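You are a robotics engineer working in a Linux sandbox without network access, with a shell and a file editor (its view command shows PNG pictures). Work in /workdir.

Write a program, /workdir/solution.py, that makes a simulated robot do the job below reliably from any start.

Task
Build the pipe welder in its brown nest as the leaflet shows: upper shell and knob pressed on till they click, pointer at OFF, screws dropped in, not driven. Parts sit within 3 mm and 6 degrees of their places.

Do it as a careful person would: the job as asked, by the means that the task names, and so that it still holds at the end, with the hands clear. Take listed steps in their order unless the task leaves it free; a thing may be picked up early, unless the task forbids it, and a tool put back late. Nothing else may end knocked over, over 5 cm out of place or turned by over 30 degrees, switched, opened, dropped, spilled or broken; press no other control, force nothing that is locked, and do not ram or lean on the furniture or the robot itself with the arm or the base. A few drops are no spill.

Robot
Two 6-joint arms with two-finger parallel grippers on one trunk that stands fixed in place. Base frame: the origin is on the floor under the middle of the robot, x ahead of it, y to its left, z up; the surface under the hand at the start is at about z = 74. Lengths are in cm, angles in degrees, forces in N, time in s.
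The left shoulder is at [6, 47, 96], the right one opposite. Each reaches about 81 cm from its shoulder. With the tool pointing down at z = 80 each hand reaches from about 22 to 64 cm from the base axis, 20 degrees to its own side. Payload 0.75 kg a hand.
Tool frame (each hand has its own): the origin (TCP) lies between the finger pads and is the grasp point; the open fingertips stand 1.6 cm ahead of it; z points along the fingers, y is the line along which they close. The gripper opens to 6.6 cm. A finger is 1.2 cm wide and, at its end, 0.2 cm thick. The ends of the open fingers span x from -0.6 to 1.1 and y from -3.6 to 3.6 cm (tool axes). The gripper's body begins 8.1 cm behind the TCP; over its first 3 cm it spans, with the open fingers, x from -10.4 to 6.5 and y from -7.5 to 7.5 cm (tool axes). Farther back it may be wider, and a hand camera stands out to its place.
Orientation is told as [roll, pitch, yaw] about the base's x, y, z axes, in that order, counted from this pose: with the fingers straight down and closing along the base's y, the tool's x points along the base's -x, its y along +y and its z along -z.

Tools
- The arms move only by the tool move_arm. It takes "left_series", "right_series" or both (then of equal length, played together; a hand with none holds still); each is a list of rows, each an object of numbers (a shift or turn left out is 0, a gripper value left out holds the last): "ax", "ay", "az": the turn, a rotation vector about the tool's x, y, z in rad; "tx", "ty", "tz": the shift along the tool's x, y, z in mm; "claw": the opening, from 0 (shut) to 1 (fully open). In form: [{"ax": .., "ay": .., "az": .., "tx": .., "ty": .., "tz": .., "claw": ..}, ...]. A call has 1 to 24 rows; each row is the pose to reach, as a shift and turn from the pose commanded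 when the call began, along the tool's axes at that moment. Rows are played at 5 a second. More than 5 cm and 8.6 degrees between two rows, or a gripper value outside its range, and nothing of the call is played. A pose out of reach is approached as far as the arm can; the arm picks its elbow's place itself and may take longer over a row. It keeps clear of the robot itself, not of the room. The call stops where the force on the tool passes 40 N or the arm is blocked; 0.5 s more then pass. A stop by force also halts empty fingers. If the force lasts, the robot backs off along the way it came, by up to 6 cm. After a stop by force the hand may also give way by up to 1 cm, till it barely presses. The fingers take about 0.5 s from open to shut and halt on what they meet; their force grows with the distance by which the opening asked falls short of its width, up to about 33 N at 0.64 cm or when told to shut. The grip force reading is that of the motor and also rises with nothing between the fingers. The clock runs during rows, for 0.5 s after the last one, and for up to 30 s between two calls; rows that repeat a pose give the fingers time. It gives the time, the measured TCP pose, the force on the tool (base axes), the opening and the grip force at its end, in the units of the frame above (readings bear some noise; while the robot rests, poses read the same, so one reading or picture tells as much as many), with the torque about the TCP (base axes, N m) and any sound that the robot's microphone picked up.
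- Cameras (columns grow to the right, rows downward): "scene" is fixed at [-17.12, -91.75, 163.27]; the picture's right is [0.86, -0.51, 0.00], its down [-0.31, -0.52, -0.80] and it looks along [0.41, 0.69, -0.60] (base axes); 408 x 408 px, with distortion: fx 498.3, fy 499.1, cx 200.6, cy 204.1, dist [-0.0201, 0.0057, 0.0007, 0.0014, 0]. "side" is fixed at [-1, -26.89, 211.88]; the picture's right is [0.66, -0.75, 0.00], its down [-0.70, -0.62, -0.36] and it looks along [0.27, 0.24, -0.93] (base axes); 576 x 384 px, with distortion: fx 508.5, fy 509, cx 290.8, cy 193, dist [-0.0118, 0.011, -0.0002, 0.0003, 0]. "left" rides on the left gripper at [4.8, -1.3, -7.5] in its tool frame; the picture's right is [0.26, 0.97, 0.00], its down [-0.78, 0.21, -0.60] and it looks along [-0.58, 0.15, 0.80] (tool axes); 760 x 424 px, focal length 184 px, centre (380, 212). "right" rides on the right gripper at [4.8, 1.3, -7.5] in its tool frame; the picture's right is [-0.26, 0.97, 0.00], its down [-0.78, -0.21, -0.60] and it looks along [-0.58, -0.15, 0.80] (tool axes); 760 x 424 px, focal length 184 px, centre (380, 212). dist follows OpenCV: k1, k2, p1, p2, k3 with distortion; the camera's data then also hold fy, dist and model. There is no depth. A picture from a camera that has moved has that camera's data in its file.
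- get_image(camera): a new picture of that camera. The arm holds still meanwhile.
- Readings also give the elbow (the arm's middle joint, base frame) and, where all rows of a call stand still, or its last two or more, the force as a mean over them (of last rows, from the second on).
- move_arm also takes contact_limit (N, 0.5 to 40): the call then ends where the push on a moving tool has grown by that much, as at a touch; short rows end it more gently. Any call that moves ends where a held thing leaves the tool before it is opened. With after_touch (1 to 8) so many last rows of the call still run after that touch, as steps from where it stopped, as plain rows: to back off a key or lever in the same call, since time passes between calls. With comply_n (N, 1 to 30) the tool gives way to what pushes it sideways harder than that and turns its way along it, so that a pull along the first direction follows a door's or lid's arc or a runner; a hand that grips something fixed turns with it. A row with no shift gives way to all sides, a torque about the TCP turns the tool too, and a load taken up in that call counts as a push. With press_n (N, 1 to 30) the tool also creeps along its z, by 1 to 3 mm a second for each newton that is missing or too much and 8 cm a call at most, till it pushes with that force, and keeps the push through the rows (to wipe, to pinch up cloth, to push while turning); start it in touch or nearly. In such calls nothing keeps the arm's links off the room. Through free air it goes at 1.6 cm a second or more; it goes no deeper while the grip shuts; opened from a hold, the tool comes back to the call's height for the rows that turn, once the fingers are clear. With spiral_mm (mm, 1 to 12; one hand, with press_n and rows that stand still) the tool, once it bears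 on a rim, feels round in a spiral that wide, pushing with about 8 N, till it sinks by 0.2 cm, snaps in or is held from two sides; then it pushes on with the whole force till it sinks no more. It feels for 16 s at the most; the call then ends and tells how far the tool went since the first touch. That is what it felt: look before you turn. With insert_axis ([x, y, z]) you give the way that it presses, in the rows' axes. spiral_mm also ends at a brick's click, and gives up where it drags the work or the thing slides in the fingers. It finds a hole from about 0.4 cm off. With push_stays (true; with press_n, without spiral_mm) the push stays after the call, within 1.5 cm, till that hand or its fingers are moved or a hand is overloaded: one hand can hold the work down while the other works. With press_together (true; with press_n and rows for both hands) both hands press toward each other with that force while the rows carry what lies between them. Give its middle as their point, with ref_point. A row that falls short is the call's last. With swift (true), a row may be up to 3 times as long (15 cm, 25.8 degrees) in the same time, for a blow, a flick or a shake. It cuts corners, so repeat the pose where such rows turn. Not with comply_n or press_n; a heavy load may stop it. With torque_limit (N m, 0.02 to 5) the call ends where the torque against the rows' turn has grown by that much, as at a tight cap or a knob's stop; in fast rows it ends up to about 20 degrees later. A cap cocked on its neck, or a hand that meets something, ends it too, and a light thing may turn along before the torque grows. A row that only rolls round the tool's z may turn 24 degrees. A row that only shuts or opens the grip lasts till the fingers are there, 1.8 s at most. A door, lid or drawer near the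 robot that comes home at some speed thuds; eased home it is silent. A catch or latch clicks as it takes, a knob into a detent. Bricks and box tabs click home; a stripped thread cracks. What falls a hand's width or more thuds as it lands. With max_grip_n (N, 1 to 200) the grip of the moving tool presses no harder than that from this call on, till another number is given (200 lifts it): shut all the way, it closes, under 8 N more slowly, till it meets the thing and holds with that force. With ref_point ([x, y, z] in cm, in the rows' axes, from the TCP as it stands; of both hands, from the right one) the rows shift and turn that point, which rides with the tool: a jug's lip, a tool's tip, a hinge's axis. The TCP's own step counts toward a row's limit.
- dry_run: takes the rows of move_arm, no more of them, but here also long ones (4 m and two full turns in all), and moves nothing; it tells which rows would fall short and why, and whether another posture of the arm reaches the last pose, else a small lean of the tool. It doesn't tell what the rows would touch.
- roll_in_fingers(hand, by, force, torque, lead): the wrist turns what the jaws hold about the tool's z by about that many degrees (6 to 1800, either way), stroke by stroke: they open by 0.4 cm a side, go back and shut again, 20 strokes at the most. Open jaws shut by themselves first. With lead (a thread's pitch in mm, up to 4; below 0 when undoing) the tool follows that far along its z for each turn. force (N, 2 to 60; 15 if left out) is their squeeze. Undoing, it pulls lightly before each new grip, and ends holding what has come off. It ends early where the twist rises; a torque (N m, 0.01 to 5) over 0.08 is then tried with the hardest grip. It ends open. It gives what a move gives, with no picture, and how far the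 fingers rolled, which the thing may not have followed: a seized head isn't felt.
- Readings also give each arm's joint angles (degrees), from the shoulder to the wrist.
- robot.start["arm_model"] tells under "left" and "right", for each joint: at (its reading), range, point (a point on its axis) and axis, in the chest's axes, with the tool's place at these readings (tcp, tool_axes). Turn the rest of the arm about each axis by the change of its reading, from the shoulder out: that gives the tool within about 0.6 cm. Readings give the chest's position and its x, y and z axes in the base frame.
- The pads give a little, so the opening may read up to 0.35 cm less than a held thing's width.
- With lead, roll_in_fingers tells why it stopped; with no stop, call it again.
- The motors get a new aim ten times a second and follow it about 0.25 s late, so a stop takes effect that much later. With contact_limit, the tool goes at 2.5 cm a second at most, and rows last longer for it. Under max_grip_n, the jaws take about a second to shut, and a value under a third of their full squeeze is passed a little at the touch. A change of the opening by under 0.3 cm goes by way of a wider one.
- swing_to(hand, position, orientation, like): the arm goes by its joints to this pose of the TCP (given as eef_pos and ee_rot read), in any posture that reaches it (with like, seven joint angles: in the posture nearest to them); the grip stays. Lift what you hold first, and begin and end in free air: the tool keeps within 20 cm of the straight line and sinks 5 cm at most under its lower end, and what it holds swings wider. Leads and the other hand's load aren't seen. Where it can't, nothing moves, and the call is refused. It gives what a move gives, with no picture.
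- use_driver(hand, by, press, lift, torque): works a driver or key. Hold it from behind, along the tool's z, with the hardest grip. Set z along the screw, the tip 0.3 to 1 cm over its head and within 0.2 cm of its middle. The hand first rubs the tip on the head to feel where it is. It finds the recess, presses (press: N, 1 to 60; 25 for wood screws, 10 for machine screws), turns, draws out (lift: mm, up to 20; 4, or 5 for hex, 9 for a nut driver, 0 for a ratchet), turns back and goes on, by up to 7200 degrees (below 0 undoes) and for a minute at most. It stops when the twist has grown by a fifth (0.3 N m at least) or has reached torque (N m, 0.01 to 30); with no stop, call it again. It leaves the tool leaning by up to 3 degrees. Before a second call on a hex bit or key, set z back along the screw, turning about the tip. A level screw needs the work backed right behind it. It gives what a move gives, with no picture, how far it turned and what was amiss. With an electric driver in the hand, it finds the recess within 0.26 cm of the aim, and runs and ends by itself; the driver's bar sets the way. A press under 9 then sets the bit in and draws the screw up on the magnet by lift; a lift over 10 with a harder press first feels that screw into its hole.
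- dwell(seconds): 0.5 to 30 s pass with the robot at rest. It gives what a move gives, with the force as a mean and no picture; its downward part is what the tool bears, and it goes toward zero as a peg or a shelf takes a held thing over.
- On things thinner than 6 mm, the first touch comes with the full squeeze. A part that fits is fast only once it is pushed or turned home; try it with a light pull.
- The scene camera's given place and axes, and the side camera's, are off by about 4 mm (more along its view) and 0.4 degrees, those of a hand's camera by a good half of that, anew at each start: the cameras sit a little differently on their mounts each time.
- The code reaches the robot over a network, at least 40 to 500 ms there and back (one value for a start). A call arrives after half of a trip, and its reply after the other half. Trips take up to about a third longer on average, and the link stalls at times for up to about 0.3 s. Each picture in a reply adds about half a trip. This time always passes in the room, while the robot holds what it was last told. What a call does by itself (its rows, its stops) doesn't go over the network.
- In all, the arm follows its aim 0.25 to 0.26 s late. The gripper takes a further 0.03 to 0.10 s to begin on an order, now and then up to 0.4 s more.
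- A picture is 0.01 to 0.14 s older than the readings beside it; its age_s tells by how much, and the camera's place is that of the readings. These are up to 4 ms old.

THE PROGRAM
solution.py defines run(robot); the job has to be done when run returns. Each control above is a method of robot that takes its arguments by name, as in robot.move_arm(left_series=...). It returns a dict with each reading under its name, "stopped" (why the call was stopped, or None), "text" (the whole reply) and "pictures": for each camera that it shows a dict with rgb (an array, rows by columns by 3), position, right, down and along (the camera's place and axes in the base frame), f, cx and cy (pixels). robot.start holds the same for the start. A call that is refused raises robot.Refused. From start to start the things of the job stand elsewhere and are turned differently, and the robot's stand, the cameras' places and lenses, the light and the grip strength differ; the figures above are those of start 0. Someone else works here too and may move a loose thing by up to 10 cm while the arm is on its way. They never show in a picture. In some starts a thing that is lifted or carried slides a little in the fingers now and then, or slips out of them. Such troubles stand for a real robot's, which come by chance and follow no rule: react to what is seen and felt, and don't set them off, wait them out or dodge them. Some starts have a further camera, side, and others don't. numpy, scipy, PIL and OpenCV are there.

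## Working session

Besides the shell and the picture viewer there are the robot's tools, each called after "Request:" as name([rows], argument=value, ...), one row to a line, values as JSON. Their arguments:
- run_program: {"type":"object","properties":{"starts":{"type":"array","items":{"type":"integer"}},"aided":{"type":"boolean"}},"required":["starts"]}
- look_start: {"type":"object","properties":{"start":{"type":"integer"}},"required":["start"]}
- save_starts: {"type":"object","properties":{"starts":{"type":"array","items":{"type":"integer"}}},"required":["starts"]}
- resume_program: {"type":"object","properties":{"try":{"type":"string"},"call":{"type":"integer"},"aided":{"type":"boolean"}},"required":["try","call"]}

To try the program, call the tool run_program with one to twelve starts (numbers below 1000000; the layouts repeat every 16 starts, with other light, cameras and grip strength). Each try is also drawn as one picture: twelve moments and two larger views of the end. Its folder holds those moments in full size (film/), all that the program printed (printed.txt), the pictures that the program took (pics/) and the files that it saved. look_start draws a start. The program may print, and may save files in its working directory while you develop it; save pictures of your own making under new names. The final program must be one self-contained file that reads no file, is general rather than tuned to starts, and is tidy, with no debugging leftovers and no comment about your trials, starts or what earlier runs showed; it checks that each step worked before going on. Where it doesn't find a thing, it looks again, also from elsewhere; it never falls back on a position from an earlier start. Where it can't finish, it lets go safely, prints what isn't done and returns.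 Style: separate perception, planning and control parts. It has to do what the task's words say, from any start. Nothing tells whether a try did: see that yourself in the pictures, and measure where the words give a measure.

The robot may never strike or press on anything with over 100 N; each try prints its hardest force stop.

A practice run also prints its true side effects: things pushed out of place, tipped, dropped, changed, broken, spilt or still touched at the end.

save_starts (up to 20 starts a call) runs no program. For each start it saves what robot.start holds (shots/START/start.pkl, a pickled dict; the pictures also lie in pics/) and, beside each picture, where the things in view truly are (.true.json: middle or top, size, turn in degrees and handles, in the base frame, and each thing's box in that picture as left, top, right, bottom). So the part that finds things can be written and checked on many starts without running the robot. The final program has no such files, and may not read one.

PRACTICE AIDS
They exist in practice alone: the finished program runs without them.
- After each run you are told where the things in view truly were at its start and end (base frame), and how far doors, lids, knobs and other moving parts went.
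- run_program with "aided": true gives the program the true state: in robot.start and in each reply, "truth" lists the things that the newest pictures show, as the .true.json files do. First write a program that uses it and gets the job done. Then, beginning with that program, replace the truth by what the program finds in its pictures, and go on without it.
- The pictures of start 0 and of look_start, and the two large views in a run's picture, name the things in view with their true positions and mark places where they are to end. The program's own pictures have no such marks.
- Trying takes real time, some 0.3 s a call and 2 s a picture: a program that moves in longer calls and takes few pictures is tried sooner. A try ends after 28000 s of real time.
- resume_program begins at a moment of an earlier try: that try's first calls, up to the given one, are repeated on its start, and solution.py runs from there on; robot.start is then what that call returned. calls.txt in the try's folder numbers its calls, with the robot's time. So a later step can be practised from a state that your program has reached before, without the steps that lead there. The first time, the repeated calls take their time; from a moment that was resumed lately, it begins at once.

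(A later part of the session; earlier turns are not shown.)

```bash
cd /workdir; cat src/db_evidence.py src/dc_screw.py src/f_eye.py
```

```text
def mismatch(rgb, colour, dimmest, brightest, palest, tolerance):
    """How badly pixels fit a colour, from 0 to 1, when that may show dimmer, brighter or paler."""
    colour = np.asarray(colour, np.float32)
    level, own_level = rgb.mean(-1), colour.mean(-1) + 1e-3
    tint, own_tint = rgb - level[..., None], colour - own_level[..., None]
    strength = np.einsum("...k,...k->...", own_tint, own_tint) + 1e-3
    light = np.clip(level / own_level, dimmest, brightest)
    share = np.clip(np.einsum("...k,...k->...", tint, own_tint) / strength, palest * light, 1.15 * light)
    tint = tint - share[..., None] * own_tint
    spread = 4 + tolerance * (0.1 * level + light * np.sqrt(strength))
    misses = np.einsum("...k,...k->...", tint, tint) / spread ** 2 + ((level - light * own_level) / (4 + 0.04 * level)) ** 2
    return np.minimum(misses / 9, 1)


class Evidence:
    """A view with its light evened out, and how little each of its pixels looks like the bare ground."""

    def __init__(self, view, ground):
        self.view = view
        expected, walls = ground.picture(view)
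        known, self.valid = expected.any(2), view.hidden == 0
        expected = np.where(known[..., None], cv2.GaussianBlur(expected, (0, 0), 0.7), np.float32(BENCH))
        rgb = cv2.GaussianBlur(view.rgb.astype(np.float32), (0, 0), 0.6)
        sample = (known & self.valid)[::4, ::4]
        if sample.any():
            rgb /= np.median((rgb / (expected + 1))[::4, ::4][sample], axis=0) + 0.01
        ratio = rgb[::4, ::4].mean(2) / (expected[::4, ::4].mean(2) + 1)
        weight = sample * (1 - mismatch(rgb[::4, ::4], expected[::4, ::4], 0.5, 1.4, 0.6, 0.1)) + np.float32(0.02)
        light = cv2.GaussianBlur(weight * np.where(weight > 0.1, ratio, 1), (0, 0), 5) / cv2.GaussianBlur(weight, (0, 0), 5)
        rgb /= cv2.resize(light, rgb.shape[1::-1])[..., None]
        dimmest = 0.8 - 0.55 * cv2.dilate(walls.astype(np.uint8), np.ones((7, 7), np.uint8)).astype(np.float32)
        surprise = np.min([mismatch(rgb, np.roll(expected, shift, (0, 1)), dimmest, 1.05, 0.72, 0.1)
                           for shift in ((0, 0), (1, 1), (1, -1), (-1, 1), (-1, -1))], 0)
        self.rgb, self.surprise = rgb.astype(np.float16), np.where(known, surprise, 0.6).astype(np.float16)

    def hide(self, solid, margin):
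        self.valid &= self.view.mask(solid, margin) == 0

    def gain(self, where, colour):
        """How much better than the ground a part's colour explains some pixels, from -1 to 1."""
        rgb = self.rgb[where].astype(np.float32)
        misses = mismatch(rgb, colour, 0.6, 1.25 + 30 / np.mean(colour), 0.45, 0.17)
        return (self.surprise[where] - PART_HANDICAP - (1 - PART_HANDICAP) * misses) * self.valid[where]

    def worth(self, points):
        """The pixels of some points, and how well the view shows them."""
        view = self.view
        pixels, sight = view.project(points), view.eye - points
        columns, rows = np.moveaxis(np.clip(np.rint(pixels), 0, view.size - 1).astype(int), -1, 0)
        distance = np.linalg.norm(sight, axis=-1)
        shown = view.usable(pixels) & self.valid[rows, columns] & (view.local(points)[..., 2] > 2)
        return (rows, columns), shown * (sight[..., 2].clip(0) / distance * 20 / distance) ** 2


PART_HANDICAP = 0.12


class Patch:
    """The piece of a view round a point, against which poses of parts are scored by their colours."""

    def __init__(self, evidence, point, radius):
        self.evidence, self.view = evidence, evidence.view
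        depth = self.view.local(point)[2]
        self.pixel_area = depth ** 3 / length(point - self.view.eye) / self.view.focal.prod()
        corners = self.view.project(point + radius * np.array(list(itertools.product((-1, 1), (-1, 1), (-0.4, 0.6)))))
        self.low, self.high = (np.clip(edge, 0, self.view.size).astype(int) for edge in (corners.min(0), corners.max(0)))
        self._gains = {}

    def gains(self, colour):
        if colour not in self._gains:
            window = np.s_[self.low[1]:self.high[1], self.low[0]:self.high[0]]
            self._gains[colour] = np.pad(self.evidence.gain(window, colour), 1)
        return self._gains[colour]

    def scores(self, solid, shifts, others=None, samples=500):
        """For each shift of a solid, the area that it explains better than the ground; and its area in view."""
        view = self.view
        corners = view.project(solid.corners())
        low, high = np.maximum(corners.min(0), self.low), np.minimum(corners.max(0), self.high)
        if (high <= low).any():
            return np.zeros(len(shifts)), 0.0
        stride = max(0.7, np.sqrt((high - low).prod() / samples))
        pixels = np.stack(np.meshgrid(*[np.arange(a + stride / 2, b, stride) for a, b in zip(low, high)]), -1).reshape(-1, 2)
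        faces, _ = cast(solid if others is None else solid + others, view.eye, view.rays(pixels))
        own = (faces >= 0) & (faces < len(solid.faces))
        pixels, faces = pixels[own], faces[own]
        centre = solid.corners().mean(0)
        moves = view.project(centre + shifts) - view.project(centre) - self.low + 1
        colours = solid.colours[faces] * np.where(solid.normals[faces, 2:] > 0.5, 1.0, 0.6)
        totals = np.zeros(len(shifts))
        for colour in set(map(tuple, colours)):
            gains = self.gains(colour)
            cells = np.clip(np.rint(pixels[(colours == colour).all(1), None] + moves), 0, np.array(gains.shape[::-1]) - 1)
            totals += gains[cells[..., 1].astype(int), cells[..., 0].astype(int)].sum(0)
        area = stride ** 2 * self.pixel_area
        return totals * area, view.usable(pixels).sum() * area


def grid_of_shifts(reach, step):
    steps = np.arange(-round(reach / step), round(reach / step) + 1) * step
    return np.array([(x, y, 0) for x in steps for y in steps])


class Finding:
    """A pose of a part. quality is the share of its area that its colours explain; score weighs in its edges."""

    def __init__(self, name, fit, explained, area, likelihood):
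        self.name, self.fit, self.place, self.area = name, fit, fit.place, area
        self.quality = explained / max(area, 0.1)
        self.score = likelihood * (max(explained, 0) + 0.15 * area) * fit.support
        self.plausible = self.score > max(0.13 * area, 0.15 * KINDS[name].footprint)


class Spot:
    """A point on the bench where something lies, with the views that show it best."""

    def __init__(self, point, evidences, ground, backdrop, radius, count=3):
        self.point, self.ground, self.backdrop = point, ground, backdrop
        ring = point + np.r_[[(0, 0, 0)], np.c_[circle(0, 0, 0.45 * radius, 6), np.ones(6)]]
        worths = [(evidence.worth(ring)[1], evidence) for evidence in evidences]
        worths = sorted([(worth.mean() * (worth > 0).mean() ** 2, evidence) for worth, evidence in worths],
                        key=lambda item: -item[0])
        self.patches = [Patch(evidence, point, 1.6 * radius) for worth, evidence in worths[:count]
                        if worth > 0.12 * worths[0][0]]

    def best_shift(self, kind, place, shifts, samples=500):
        totals, areas = zip(*[patch.scores(kind.shape.moved(place), shifts, None, samples) for patch in self.patches])
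        totals = np.mean(totals, 0)
        return float(totals.max()), shifted(place, shifts[totals.argmax()]), float(np.mean(areas))

    def rest(self, kind, rotation, point, bias=(0, 0, 0)):
        return settle(kind, shifted(rotation, point - apply(rotation, kind.middle)), self.ground, np.asarray(bias))

    def identify(self, name):
        """The pose of a part that explains the spot best."""
        kind = KINDS[name]
        wide, fine = (grid_of_shifts(4.0, 0.5), grid_of_shifts(0.6, 0.2)) if kind.big else (
            grid_of_shifts(1.2, 0.2), grid_of_shifts(0.3, 0.1))
        rough = []
        for number, (side, turns) in enumerate(kind.sides()):
            for yaw in np.arange(0, 360 / turns, 12 if kind.big else 20):
                rotation = turn("z", yaw) @ side
                flat = shifted(rotation, self.point - apply(rotation, kind.middle))
                flat = shifted(flat, (self.point[2] - SPOT_HEIGHT - apply(flat, kind.skin)[:, 2].min()) * UP)
                score, place, _ = self.best_shift(kind, flat, wide, 300)
                rough.append((score * likelihood_of(side), number, rotation, apply(place, kind.middle)))
        rough.sort(key=lambda item: -item[0])
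        kept = [item for rank, item in enumerate(rough) if item[0] > 0.6 * rough[0][0] and
                sum(other[1] == item[1] for other in rough[:rank]) < (2 if item[1] else 6)][:12] or rough[:1]
        findings = []
        for _, number, rotation, point in kept:
            starts = []
            for bias in np.r_[[(0, 0, 0)], np.c_[circle(0, 0, 0.25 * kind.radius, 4), np.zeros(4)]]:
                place = self.rest(kind, rotation, point, bias)
                if all(angle_between(place, other) > 4 for other in starts):
                    starts.append(place)
            place = max((self.best_shift(kind, start, fine) for start in starts), key=lambda item: item[0])[1]
            findings.append(self.refine(name, place, angle_between(place, rotation) > 1.5, likelihood_of(rotation)))
        return max(findings, key=lambda finding: finding.score)

    def refine(self, name, place, tipped, likelihood=1.0):
        kind = KINDS[name]
        loose = (4 if kind.big else 8) if tipped else 0.7
        prior = carried(belief([0.4, 0.4, 0.15 if tipped else 0.04], [loose, loose, 10]),
                        place[:3, 3] - apply(place, kind.middle))
        fit = Fit([patch.view for patch in self.patches], kind.shape, place, prior, self.backdrop,
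                  (10, 6, 3, 2) if kind.big else (4, 3, 2), 5.0 if kind.big else 2.5)
        score, _, area = self.best_shift(kind, fit.place, np.zeros((1, 3)), 1500)
        return Finding(name, fit, score, area, likelihood)


SPOT_HEIGHT = 0.6


def likelihood_of(side):
    """Parts mostly stand upright, and seldom on their heads."""
    return float(np.interp(lean_of(side), (0, 90, 180), (1.0, 0.88, 0.7)))


class Stock:
    """Finds the loose parts in some views."""

    CELL = 0.25

    def __init__(self, scene, views, names):
        fixed = [(BENCH_TOP + STATION).moved(scene.station)] + scene.solids(without=names)
        self.scene, self.ground = scene, Relief(scene.station, fixed)
        self.backdrop = join([BENCH_TOP.moved(scene.station), PLATES.moved(scene.station)])
        self.evidences = [Evidence(view, self.ground) for view in views]
        self.hide((LEAFLET + block(-21.5, 21.5, 4, 20, 0, 0.3, WHITE)).moved(scene.leaflet), 5)
        x, y = np.meshgrid(np.arange(-58, 48, self.CELL), np.arange(-21, 38, self.CELL))
        self.points = apply(scene.station, np.stack([x, y, 0 * x], -1))
        below = self.ground.height(self.points.reshape(-1, 3), 0.0)[0].reshape(x.shape)
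        self.points[..., 2] += cv2.morphologyEx(below, cv2.MORPH_OPEN, np.ones((11, 11), np.uint8)) + SPOT_HEIGHT

    def hide(self, solid, margin=3):
        for evidence in self.evidences:
            evidence.hide(solid, margin)

    def chart(self, colours):
        """For each point of the bench, how clearly the views show one of some colours there."""
        total, weight = np.zeros(self.points.shape[:2]), 0.05
        for evidence in self.evidences:
            (rows, columns), worth = evidence.worth(self.points)
            odd = (evidence.surprise[rows, columns] > 0.15) & (worth > 0)
            where = rows[odd], columns[odd]
            total[odd] += worth[odd] * np.max([evidence.gain(where, shade * np.array(colour)).clip(0)
                                               for colour in colours for shade in (1.0, 0.6)], 0)
            weight = weight + worth
        return total / weight

    def peaks(self, name, count, near=None, reach=0.0):
        """The points at which a part's colours show best."""
        kind = KINDS[name]
        chart = cv2.GaussianBlur(self.chart(kind.colours), (0, 0), 0.28 * kind.radius / self.CELL)
        if near is not None:
            chart[np.linalg.norm(self.points - near, axis=2) > reach] = 0
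        found = []
        while len(found) < count and chart.max() > (0.02 if not found else max(0.02, 0.12 * found[0][0])):
            point = self.points[np.unravel_index(chart.argmax(), chart.shape)]
            found.append((chart.max(), point))
            chart[np.linalg.norm(self.points - point, axis=2) < 1.1 * kind.radius] = 0
        return found

    def spot(self, point, radius):
        return Spot(point, self.evidences, self.ground, self.backdrop, radius)

    def assign(self, names, near=None, reach=0.0):
        """The findings that share out the spots among some parts so as to explain the most."""
        points, findings = [], {}
        for row, name in enumerate(names):
            radius = KINDS[name].radius
            for _, point in self.peaks(name, 2 if KINDS[name].big else 4, near, reach):
                finding = self.spot(point, radius).identify(name)
                middle = apply(finding.place, KINDS[name].middle)
                column = next((k for k, other in enumerate(points) if length((other - middle)[:2]) < 0.8 * radius), len(points))
                points[column:column + 1] = points[column:column + 1] or [middle]
                if finding.plausible and finding.score > getattr(findings.get((row, column)), "score", 0):
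                    findings[row, column] = finding
        scores = np.zeros((len(names), len(points)))
        for cell, finding in findings.items():
            scores[cell] = finding.score
        return {names[row]: findings[row, column] for row, column in zip(*linear_sum_assignment(-scores))
                if (row, column) in findings}

    def take(self, names, near=None, reach=0.0):
        """Finds some parts, the big ones first."""
        found = self.assign([name for name in names if KINDS[name].big], near, reach)
        for finding in found.values():
            self.hide(KINDS[finding.name].shape.moved(finding.place))
        return {**found, **self.assign([name for name in names if not KINDS[name].big], near, reach)}


class ScrewSight:
    """A held screw in some pictures. It mirrors what is round it, so it is found by its shape alone, and by
    staying put in the pictures while the ground moves.

    head and end tell how far its head and the end of its shank lie from where they are expected,
    across the picture and up along the screw. place is its expected pose in the last view.
    """

    STEP = 0.025
    HEAD = np.array([0.0, 0.0, 2.56])

    def __init__(self, views, place, sunk=0.0):
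        self.views, self.place = views, place
        ray = unit(apply(place, self.HEAD / 2) - views[-1].eye)
        across = unit(np.cross(place[:3, 2], ray))
        self.axes = np.array([across, np.cross(ray, across)])
        self.slant = float(place[:3, 2] @ self.axes[1])
        self.head, self.head_contrast = self._find_head()
        self.end, self.end_contrast = self._find_end(sunk)

    def _colours(self, point, offsets):
        pixels = self.views[-1].project(apply(self.place, point) + offsets @ self.axes)
        return np.array([view.colours(pixels) for view in self.views])

    def _find_head(self):
        """The head shows as a dark oval, with light above it and on both sides of the shank."""
        size = np.array([0.29, 0.29 * np.sqrt(1 - self.slant ** 2) + 0.11 * self.slant])
        rim = np.array([about_z(np.radians(angle))[:2, 0] * size for angle in (70, 90, 110, 230, 310)])
        rises = np.arange(-0.3, 0.31, self.STEP)
        shifts = np.c_[0 * rises, rises][:, None]
        inside, outside = (np.log(self._colours(self.HEAD, shifts + rim + grow * unit(rim)).mean(3) + 25)
                           for grow in (-0.07, 0.07))
        scores = np.clip(outside - inside, -0.6, 0.6).mean((0, 2)) - 2 * rises ** 2
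        return shifts[scores.argmax(), 0], float(scores.max())

    def _find_end(self, sunk):
        """The shank shows as a band that is unlike what lies to either side of it."""
        span = (self.HEAD[2] - sunk) * self.slant + self.head[1]
        rises, sides = np.arange(span - 0.6, -1.0, -self.STEP), np.arange(-0.7, 0.71, self.STEP)
        middles = np.stack(np.broadcast_arrays(sides[:, None] * (1 - rises / span), rises), -1)
        left, *inner, right = (self._colours(sunk * UP, middles + [side, 0]) for side in (-0.23, -0.09, 0, 0.09, 0.23))
        between = right - left
        shares = np.clip(np.sum((inner - left) * between, -1) / (np.sum(between ** 2, -1) + 1), 0, 1)
        unlike = np.linalg.norm(inner - left - shares[..., None] * between, axis=-1)
        band = np.sqrt(unlike / (np.linalg.norm(left + right, axis=-1) / 2 + 40)).mean(0).min(0)
        level = np.maximum(0.16, 0.62 * np.percentile(band[:, rises > 0], 40, axis=1).max())
        sums = np.cumsum(np.tanh(2.5 * (band / level - 1)) + 0.3 * (band / level - 1), 1) * self.STEP
        scores = sums - 0.4 * (rises - self.head[1]) ** 2 - 0.2 * sides[:, None] ** 2
        side, end = np.unravel_index(scores.argmax(), scores.shape)
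        return middles[side, end], float(band[side, max(end - 12, 0):end + 1].mean() - band[side, end:end + 12].mean())

    def pose(self, doubt, closing):
        """The screw's likeliest pose, if its tip may have swung by so much since it was last measured."""
        pivot = apply(self.place, self.HEAD)
        information = belief(0.06, np.degrees(doubt / self.HEAD[2])) + np.outer(*[np.r_[closing, 0, 0, 0] / 0.02] * 2)
        pull = np.zeros(6)
        for point, offset, noise in ((self.HEAD, self.head, 0.012 / np.clip(self.head_contrast, 0.01, 0.3)),
                                     (np.zeros(3), self.end, 0.004 / np.clip(self.end_contrast, 0.01, 0.12))):
            rows = np.c_[self.axes, np.cross(apply(self.place, point) - pivot, self.axes)] / noise
            information, pull = information + rows.T @ rows, pull + rows.T @ offset / noise
        return nudged(self.place @ pose(self.HEAD), np.linalg.solve(information, pull)) @ pose(-self.HEAD)


class HandCamera:
    """A hand's camera: it finds its own place on the hand from the fingers, and the hand's from landmarks."""

    RAIL_ROW = 362

    def __init__(self, picture, read_pose, calibration):
        self.calibration = calibration
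        self.told_mount = inverse(read_pose) @ View(picture).camera
        self.mount = self.told_mount
        self.mount_belief = belief([0.25, 0.25, 0.5], 0.15, self.mount)
        self.mount_views = 0

    def learn_mount(self, picture, gap):
        """Corrects the camera's place on the hand by the outline of the fingers."""
        view = View(picture, pose(rotation=self.mount[:3, :3]))
        view.hidden[335:] = 1
        shape = fingers(gap).at(*-self.mount[:3, 3])
        start, reaches = (pose(), (3, 2)) if self.mount_views else (self._dark_match(view, shape), (7, 5, 3, 2))
        fit = Fit([view], shape, start, self.mount_belief, None, reaches, 4.0, pose(), rim_only=True)
        if fit.support > 0.4:
            self.mount = inverse(fit.place @ pose(-self.mount[:3, 3])) @ view.camera
            self.mount_belief = fit.information
            self.mount_views += 1
        return fit.support

    def _dark_match(self, view, shape):
        """The shift of the fingers at which their outline best parts dark from bright."""
        outline = Outline(view, shape, pose(), None, 6.0, rim_only=True)
        outward = outline.normals * np.where(outline.open[1], 4, -4)[:, None]
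        across, along = np.arange(-0.9, 1.0, 0.15), np.arange(-1.8, 1.9, 0.2)
        shifts = np.array(list(itertools.product(across, across, along))) @ self.mount[:3, :3].T
        pixels = view.project(outline.points + shifts[:, None])
        inside, outside = (view.colours(pixels + sign * outward).mean(2) for sign in (-1, 1))
        return pose(shifts[(np.clip((outside - inside) / 40, -1, 1) * (inside < 80)).mean(1).argmax()])

    def view(self, picture, gap):
        """A view that stands where the calibration expects it, with the fingers masked."""
        joints = self.calibration.chain.solve(View(picture).camera @ inverse(self.told_mount))
        tool = self.calibration.tool(joints)
        view = View(picture, tool @ self.mount)
        view.joints, view.tool = joints, tool
        view.hidden[self.RAIL_ROW:] = 1
        view.cover(fingers(gap).moved(tool), 2)
        return view

    def locate(self, view, landmarks, place, ground):
        """Moves a view to where the landmarks show it to be, and lets the calibration learn from that."""
        doubt = self.calibration.doubt(view.joints)
        prior = carried(np.linalg.inv(doubt), place[:3, 3] - view.tool[:3, 3])
        blur = view.focal[0] * (np.sqrt(np.trace(doubt[3:, 3:])) + np.sqrt(np.trace(doubt[:3, :3])) / 18)
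        starts, reaches, spacing = [place], (3, 2), 4.0
        if blur > 3:
            reaches, spacing = (8, 5, 3, 2), 5.0
        if blur > 8:
            rolls = [view.tool @ turn("z", angle) @ inverse(view.tool) for angle in (-8, -4, 0, 4, 8)]
            starts, reaches = [slide(view, landmarks, roll @ place, 34, ground, 6.0)[0] for roll in rolls], (14,) + reaches
        fit = max((Fit([view], landmarks, start, prior, ground, reaches, spacing, place) for start in starts),
                  key=lambda found: found.support)
        if fit.support > 0.4 and fit.count > (250 if blur > 8 else 60):
            correction = place @ inverse(fit.place)
            view.tool, view.camera = correction @ view.tool, correction @ view.camera
            self.calibration.learn(view.joints, view.tool,
                                   carried(fit.information - prior, view.tool[:3, 3] - place[:3, 3]))
        return fit
```

```bash
cd /workdir; cat src/g_arm.py src/i_look.py
```

```text
FULL_GAP = 6.6
TIP = np.array([TIP_X, 0.0, TIP_Z])


class Mishap(Exception):
    """A step can't go on as planned."""


class Arm:
    """Moves a hand to true poses, allowing for the sag and the friction of its joints."""

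    def __init__(self, robot, side, sounds):
        self.robot, self.side, self.sounds = robot, side, sounds
        self.chain = Chain(robot.start["arm_model"][side], robot.start["chest position"])
        self.calibration = Calibration(self.chain)
        self._take(robot.start)
        self.camera = HandCamera(robot.start["pictures"][side], self.read_pose, self.calibration)
        self.heading = np.zeros(6)
        self.trim = np.zeros(3)
        self.aim, self.aim_lost = self._command(self.joints, self.heading), True

    def _take(self, reply):
        angles = Rotation.from_euler("xyz", reply[self.side + "_ee_rot"], degrees=True)
        self.read_pose = pose(reply[self.side + "_eef_pos"], angles.as_matrix()) @ DOWN
        self.joints = self.chain.solve(self.read_pose)
        self.gap = reply[self.side + "_finger_gap"]
        self.force = np.array(reply[self.side + "_contact_force"])
        self.reply = reply
        self.sounds += re.findall("snap|pop", str(reply.get("heard", "")))

    @property
    def tool(self):
        return self.calibration.tool(self.joints)

    def _slack(self, joints):
        """How far each joint sags from its command, and how far friction holds it to either side of that."""
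        tool, points, _ = self.chain.frames(joints)
        outward = about_z(np.radians(joints[0]))[:, 0]
        elbow, wrist, hand = (np.array([points[2], points[3], tool[:3, 3]]) - points[0]) @ outward / 50
        sag = np.array([0, 0.38 * elbow + 0.66 * wrist + 0.33 * hand, 1.0 * (wrist - elbow) + 0.2 * (hand - elbow),
                        0, 0.6 * (hand - wrist) - 0.12, 0])
        return sag, np.array([0.17, 0.3, 0.25, 0.15, 0.28, 0.2]) + 0.45 * np.abs(sag)

    def _command(self, joints, heading):
        """The pose to command so that joints moving with a heading (-1 to 1 each) come to these angles."""
        sag, friction = self._slack(joints)
        return shifted(self.chain.forward(joints - sag + heading * friction), self.trim)

    def _send(self, aims, gap=None, **options):
        """Plays commanded poses."""
        steps, last = [], self.aim
        for aim in aims:
            count = int(max(length(aim[:3, 3] - last[:3, 3]) / 4.8, angle_between(last, aim) / 8.3)) + 1
            steps += [blend(last, aim, (k + 1) / count) for k in range(count)]
            last = aim
        for first in range(0, len(steps), 24):
            rows = []
            for aim in steps[first:first + 24]:
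                step = inverse(self.aim) @ aim
                rows.append(dict(zip(("tx", "ty", "tz", "ax", "ay", "az"),
                                     np.r_[10 * step[:3, 3], spin_vector(step)].tolist())))
                if gap is not None:
                    rows[-1]["claw"] = float(np.clip(gap / FULL_GAP, 0, 1))
            self._take(self.robot.move_arm(**{self.side + "_series": rows}, **options))
            self.aim = aim
            if self.reply["stopped"]:
                self.heading, self.trim, self.aim = np.zeros(6), np.zeros(3), self.read_pose
                self.aim_lost = True
                raise Mishap(self.reply["stopped"])

    def _follow(self, path, gap=None, **options):
        """Leads the joints through a list of angles."""
        aims, last = [], self.joints
        for joints in path:
            self.heading = np.clip(self.heading + (joints - last) / 0.15, -1, 1)
            aims.append(self._command(joints, self.heading))
            last = joints
        self._send(aims, gap, **options)

    def _line(self, start, end, step):
        """The joints along a straight line of the tool; it slows down toward its end."""
        count = int(max(length(end[:3, 3] - start[:3, 3]) / step, angle_between(start, end) / 6)) + 1
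        shares = np.r_[np.arange(1, count), count - 0.35, count] / count
        return [self.calibration.joints(blend(start, end, share)) for share in shares]

    def glide(self, *tools, step=2.0, gap=None, **options):
        """Moves in straight lines through tool poses, by about step cm in a row."""
        path, last = [], self.tool
        for tool in tools:
            path += self._line(last, tool, step)
            last = tool
        self._follow(path, gap, **options)

    def _swing(self, start, end):
        """The joints along the way that turns them all evenly."""
        samples = [self.chain.forward(start + (end - start) * share) for share in np.linspace(0, 1, 9)]
        count = int(sum(max(length(b[:3, 3] - a[:3, 3]) / 4.0, angle_between(a, b) / 7.5)
                        for a, b in zip(samples, samples[1:]))) + 1
        return [start + (end - start) * share for share in np.r_[0.4, np.arange(1, count), count - 0.35, count] / count]

    def travel(self, tool, gap=None, cruise=0.0):
        """Moves through free air to a tool pose, crossing over with the fingertips no lower than a height."""
        if self.aim_lost:
            self.find_aim()
        self.trim = np.zeros(3)
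        start = self.tool
        rise, over = (shifted(end, max(0.0, cruise - apply(end, TIP)[2]) * UP) for end in (start, tool))
        path = self._line(start, rise, 2.5)[:-2] + [self.calibration.joints(rise)]
        path += self._swing(path[-1], self.calibration.joints(over))
        if over[2, 3] > tool[2, 3] + 0.01:
            path += self._line(over, tool, 2.5)
        self._follow(path, gap)
        sag, friction = self._slack(self.joints)
        lag = np.clip(self.joints - self.chain.solve(self.aim), sag - friction - 0.3, sag + friction + 0.3)
        self.aim = self.chain.forward(self.joints - lag)

    def find_aim(self):
        """Gives the arm a known command again. The hand has to be in free air."""
        aim = self._command(self.joints, np.zeros(6))
        angles = Rotation.from_matrix((aim @ DOWN)[:3, :3]).as_euler("xyz", degrees=True)
        self.aim_lost = False
        try:
            self._take(self.robot.swing_to(hand=self.side, position=aim[:3, 3].tolist(), orientation=angles.tolist(),
                                           like=self.reply[self.side + "_joint angles"]))
            self.aim = aim
        except self.robot.Refused:
            pass

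    def push(self, *shifts, gap=None, **options):
        """Shifts the command as it stands by each of some vectors in turn, one in a row."""
        self._send([shifted(self.aim, shift) for shift in shifts], gap, **options)

    def sweep(self, *shifts):
        """Takes the fingertips to each of some offsets in turn: sideways by the wrist alone, up or down by the arm."""
        wrist = apply(self.aim, [0, 0, -self.chain.hand])
        lever = apply(self.aim, TIP) - wrist
        self._send([pose(wrist + shift * UP, spin(np.cross(UP, shift) / lever[2])) @ pose(-wrist) @ self.aim
                    for shift in shifts])

    def rise(self, height, gap=None):
        """Lifts the hand straight up, gently at first."""
        start = self.tool
        lifts = [lift for lift in (0.15, 0.35, 0.6, 1.0, 1.6, 2.4, 3.5, 5.0, 7.0) if lift < height] + [height]
        self._follow([self.calibration.joints(shifted(start, lift * UP)) for lift in lifts], gap)

    def sink(self, depth, step=0.12):
        """Lowers the command of a hand that last moved down."""
        count = int(abs(depth) / step) + 1
        self.push(*[-UP * depth * (k + 1) / count for k in range(count)])

    def axes_at(self, tool):
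        """Outward from the shoulder, sideways and up, as rows."""
        return about_z(np.radians(self.chain.bearing(tool[:3, 3]))).T

    def home_in(self, tool, point=TIP, across=0.08, along=0.12, tries=4, gap=None):
        """Brings a point of the tool to its place in a pose, always arriving from the same side.

        Returns what is left of the way.
        """
        outward, sideways, _ = self.axes_at(tool)
        side = sideways * (-1 if self.side == "right" else 1)
        for attempt in range(tries):
            run_up = shifted(tool, 0.9 * UP - 0.35 * outward + 0.35 * side)
            path = self._line(self.tool, run_up, 1.5)[:-1]
            path[-1] = self.calibration.joints(run_up)
            path += [self.calibration.joints(shifted(tool, lift * UP + short * (side - outward)))
                     for lift, short in ((0.8, 0.1), (0.65, 0), (0.35, 0), (0.12, 0), (0, 0))]
            self._follow(path, gap)
            miss = apply(tool, point) - apply(self.tool, point)
            if length(miss[:2]) < across and abs(miss[2]) < along:
                break
            self.trim = self.trim + np.clip(miss, -1, 1) * (1.0 if attempt == 0 else 0.75)
        return miss

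    def set_gap(self, gap, **options):
        self._send([self.aim], gap, **options)

    def look(self):
        """A view from the hand's camera."""
        reply = self.robot.get_image(camera=self.side)
        self.sounds += re.findall("snap|pop", str(reply.get("heard", "")))
        picture = reply["pictures"][self.side]
        return picture, self.camera.view(picture, self.gap)
# ======================================================================================
# The job: looking round
# ======================================================================================

CRUISE = BENCH_Z + 8.0
PARKED = {"left": flat_pose(28, 45, 100, -5) @ DOWN, "right": flat_pose(28, -45, 100, 5) @ DOWN}
OUTER_SIDE = {"left": -1, "right": 1}
ROUNDS = {"left": [(-12, -11), (-27, -11), (-42, -11), (-42, 3), (-28, 10), (-13, 8)],
          "right": [(5, -11), (20, -11), (35, -11), (35, 3), (20, 3), (4, 3), (4, 15), (19, 16), (35, 15), (31, 26)]}
LOOK_ALIKE = ["lamp keeper", "rocker switch", "mains inlet", "pointer knob"]


class Lookout:
    """Takes the hands' cameras round, and keeps the scene up to date."""

    def __init__(self, robot):
        self.robot, self.sounds = robot, []
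        self.arms = [Arm(robot, side, self.sounds) for side in ("left", "right")]
        self.scene, self.active = None, None

    def use(self, arm):
        """Parks the other arm."""
        for other in self.arms:
            if other is not arm and self.active is not arm:
                self.park(other)
        self.active = arm

    def park(self, arm):
        if length((arm.tool - PARKED[arm.side])[:3, 3]) > 4:
            arm.travel(PARKED[arm.side], cruise=CRUISE + 3)

    def look(self, arm, load=None):
        """A view from a hand's camera, placed by the station."""
        picture, view = arm.look()
        if load is None and arm.camera.mount_views < 4 and arm.gap > 1:
            arm.camera.learn_mount(picture, arm.gap)
            view = arm.camera.view(picture, arm.gap)
        view.bare = view.hidden
        if load is not None:
            view.cover(load.kind.shape.moved(view.tool @ load.held), 5)
        scene = self.scene
        others = join([BENCH_TOP.moved(scene.station)] + scene.solids([load.name] if load else []))
        fit = arm.camera.locate(view, STATION, scene.station, others)
        view.placed = fit.support > 0.4
        note("look", arm.side, "%.2f" % fit.support, fit.count, difference(arm.calibration.tool(view.joints), view.tool))
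        return view

    def visit(self, arm, point, distance, slope=0.14, spun=0.0, gap=FULL_GAP):
        """A list with the view of a point from a distance; it is empty if the arm can't get there."""
        tool = Judge(self.scene.relief()).vantage(arm, point, distance, slope, spun, gap)
        if tool is None:
            return []
        self.use(arm)
        arm.travel(tool, gap, CRUISE)
        return [self.look(arm)]

    def find_station(self):
        """Finds the station with the fixed cameras, or else with those of the hands."""
        pictures = self.robot.start["pictures"]
        fixed = [camera for camera in pictures if camera not in OUTER_SIDE]
        station, match = find_station([pictures[camera] for camera in fixed])
        if match < 0.25:
            for arm in self.arms:
                self.park(arm)
            station, match = find_station([self.robot.get_image(camera=camera)["pictures"][camera] for camera in pictures])
        if match < 0.15:
            raise Mishap("the nest isn't in sight")
        self.scene = Scene(station)

    def calibrate(self, arm):
        """Shows a hand's camera the station from several sides."""
        side = OUTER_SIDE[arm.side]
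        arm.camera.learn_mount(self.robot.start["pictures"][arm.side], arm.gap)
        for attempt in range(3):
            views = []
            for x, y, distance, spun, gap in ((9, 0, 28, 0, FULL_GAP), (9, -2, 21, 50, 4), (18, 0, 18, -50, 2.5),
                                              (9, 2, 17, -100 * side, 1.5)):
                point = apply(self.scene.station, [side * x, y - 3 * attempt, 1])
                views += self.visit(arm, point, distance, spun=spun + 20 * attempt, gap=gap)
            if sum(view.placed for view in views) >= 3:
                return views
            arm.calibration.forget()
        raise Mishap("the %s camera doesn't make out the station" % arm.side)

    def make_round(self, arm, points):
        return [view for x, y in points
                for view in self.visit(arm, apply(self.scene.station, [x, y, 1]), 21, spun=25 * OUTER_SIDE[arm.side])]

    def prepare(self):
        """Finds the station, the leaflet and the parts."""
        self.find_station()
        views = []
        for arm in self.arms:
            views += self.calibrate(arm) + self.make_round(arm, ROUNDS[arm.side][:6])
        self.scene.leaflet = find_leaflet(views, self.scene.station)
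        views += self.make_round(self.arms[1], ROUNDS["right"][6:])
        self.take_stock(views, self.scene.loose())

    def take_stock(self, views, names, near=None, reach=0.0):
        found = Stock(self.scene, views, names).take(names, near, reach) if views else {}
        for name, finding in found.items():
            note("found", name, "sc %.1f q %.2f sup %.2f" % (finding.score, finding.quality, finding.fit.support), apply(inverse(self.scene.station), apply(finding.place, KINDS[name].middle)), "yaw %.0f lean %.0f" % (yaw_of(finding.place), lean_of(finding.place)), fit=finding.fit)
            self.scene.places[name] = finding.place
        return found

    def arms_near(self, point):
        """Both arms, the handier one first."""
        return sorted(self.arms, key=lambda arm: length(point - arm.chain.shoulder) - 8 * (arm is self.active))

    def inspect(self, name):
        """Looks closely at where a part was last seen. Tells whether it is there."""
        scene, kind, point = self.scene, KINDS[name], self.scene.middle(name)
        views = []
        for arm in self.arms_near(point):
            for spun in () if views else sorted((-45, 45), key=lambda angle: abs(angle - arm.joints[5])):
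                views += self.visit(arm, point, 19 if kind.big else 14, 0.3 if kind.big else 0.5, spun)
        names = [other for other in LOOK_ALIKE if other in scene.loose()] if name in LOOK_ALIKE else [name]
        stock = Stock(scene, views, names)
        found = stock.assign(names, point, 0.6 * kind.radius + 1) if views else {}
        for other, finding in found.items():
            note("close", other, "sc %.1f q %.2f sup %.2f" % (finding.score, finding.quality, finding.fit.support), difference(scene.places.get(other, pose()), finding.place), "lean %.0f" % lean_of(finding.place), fit=finding.fit)
            scene.places[other] = finding.place
        return name in found

    def search(self, name, near):
        """Looks for a part round a point, then all over the bench. Tells whether it was found."""
        scene = self.scene
        scene.places.pop(name, None)
        if near is not None:
            x, y, _ = apply(inverse(scene.station), near)
            points = [(x, y)] + [(np.clip(x + dx, -48, 40), np.clip(y + dy, -13, 26)) for dx, dy in circle(0, 0, 8, 4)]
            views = self.make_round(self.arms_near(near)[0], points)
            names = [other for other in scene.loose()
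                     if other not in scene.places or length(scene.middle(other) - near) < 16]
            if name in self.take_stock(views, names, near, 16):
                return True
        views = [view for arm in self.arms for view in self.make_round(arm, ROUNDS[arm.side])]
        return name in self.take_stock(views, scene.loose())

    def locate(self, name):
        """Makes sure of a part's pose. Tells whether it was found."""
        scene = self.scene
        for attempt in range(3):
            if scene.at_home(name) or name in scene.places and self.inspect(name):
                return True
            near = scene.middle(name) if name in scene.places and attempt == 0 else None
            if attempt == 2 or not self.search(name, near):
                return False

    def measure(self, name, view, shift, turning):
        """The fit of a part near where it is thought to be, give or take a shift and a turn."""
        kind, scene = KINDS[name], self.scene
        place, middle = scene.places[name], scene.middle(name)
        prior = carried(belief(shift, turning), place[:3, 3] - middle)
        reach = int(np.clip(np.max(shift) * 25, 4, 10))
        fit = Fit([view], kind.shape, place, prior, scene.backdrop([name], middle), (reach, max(3, reach // 2), 3, 2),
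                  3.0 if kind.big else 2.0)
        note("measure", name, "%.2f" % fit.support, fit.count, difference(place, fit.place), fit=fit)
        return fit

    def shows(self, name, view, place):
        """How well a view's colours bear out a part in a pose, from -1 to 1."""
        kind, scene = KINDS[name], self.scene
        ground = Relief(scene.station, [(BENCH_TOP + STATION).moved(scene.station)] + scene.solids([name]))
        middle = apply(place, kind.middle)
        explained, area = Patch(Evidence(view, ground), middle, 1.6 * kind.radius).scores(
            kind.shape.moved(place), np.zeros((1, 3)), scene.backdrop([name], middle), 1500)
        note("shows", name, "%.2f of %.1f" % (explained[0] / max(area, 0.1), area))
        return explained[0] / max(area, 0.1)

    def find_shell(self, view):
        """Refines the place of what is built so far, by the shell that shows most."""
        name = "upper shell" if "upper shell" in self.scene.seated else "lower shell"
        fit = self.measure(name, view, [0.08, 0.08, 0.04], [0.15, 0.15, 0.5])
        if fit.support > 0.3:
            self.scene.seat_part(name, fit.place)
```

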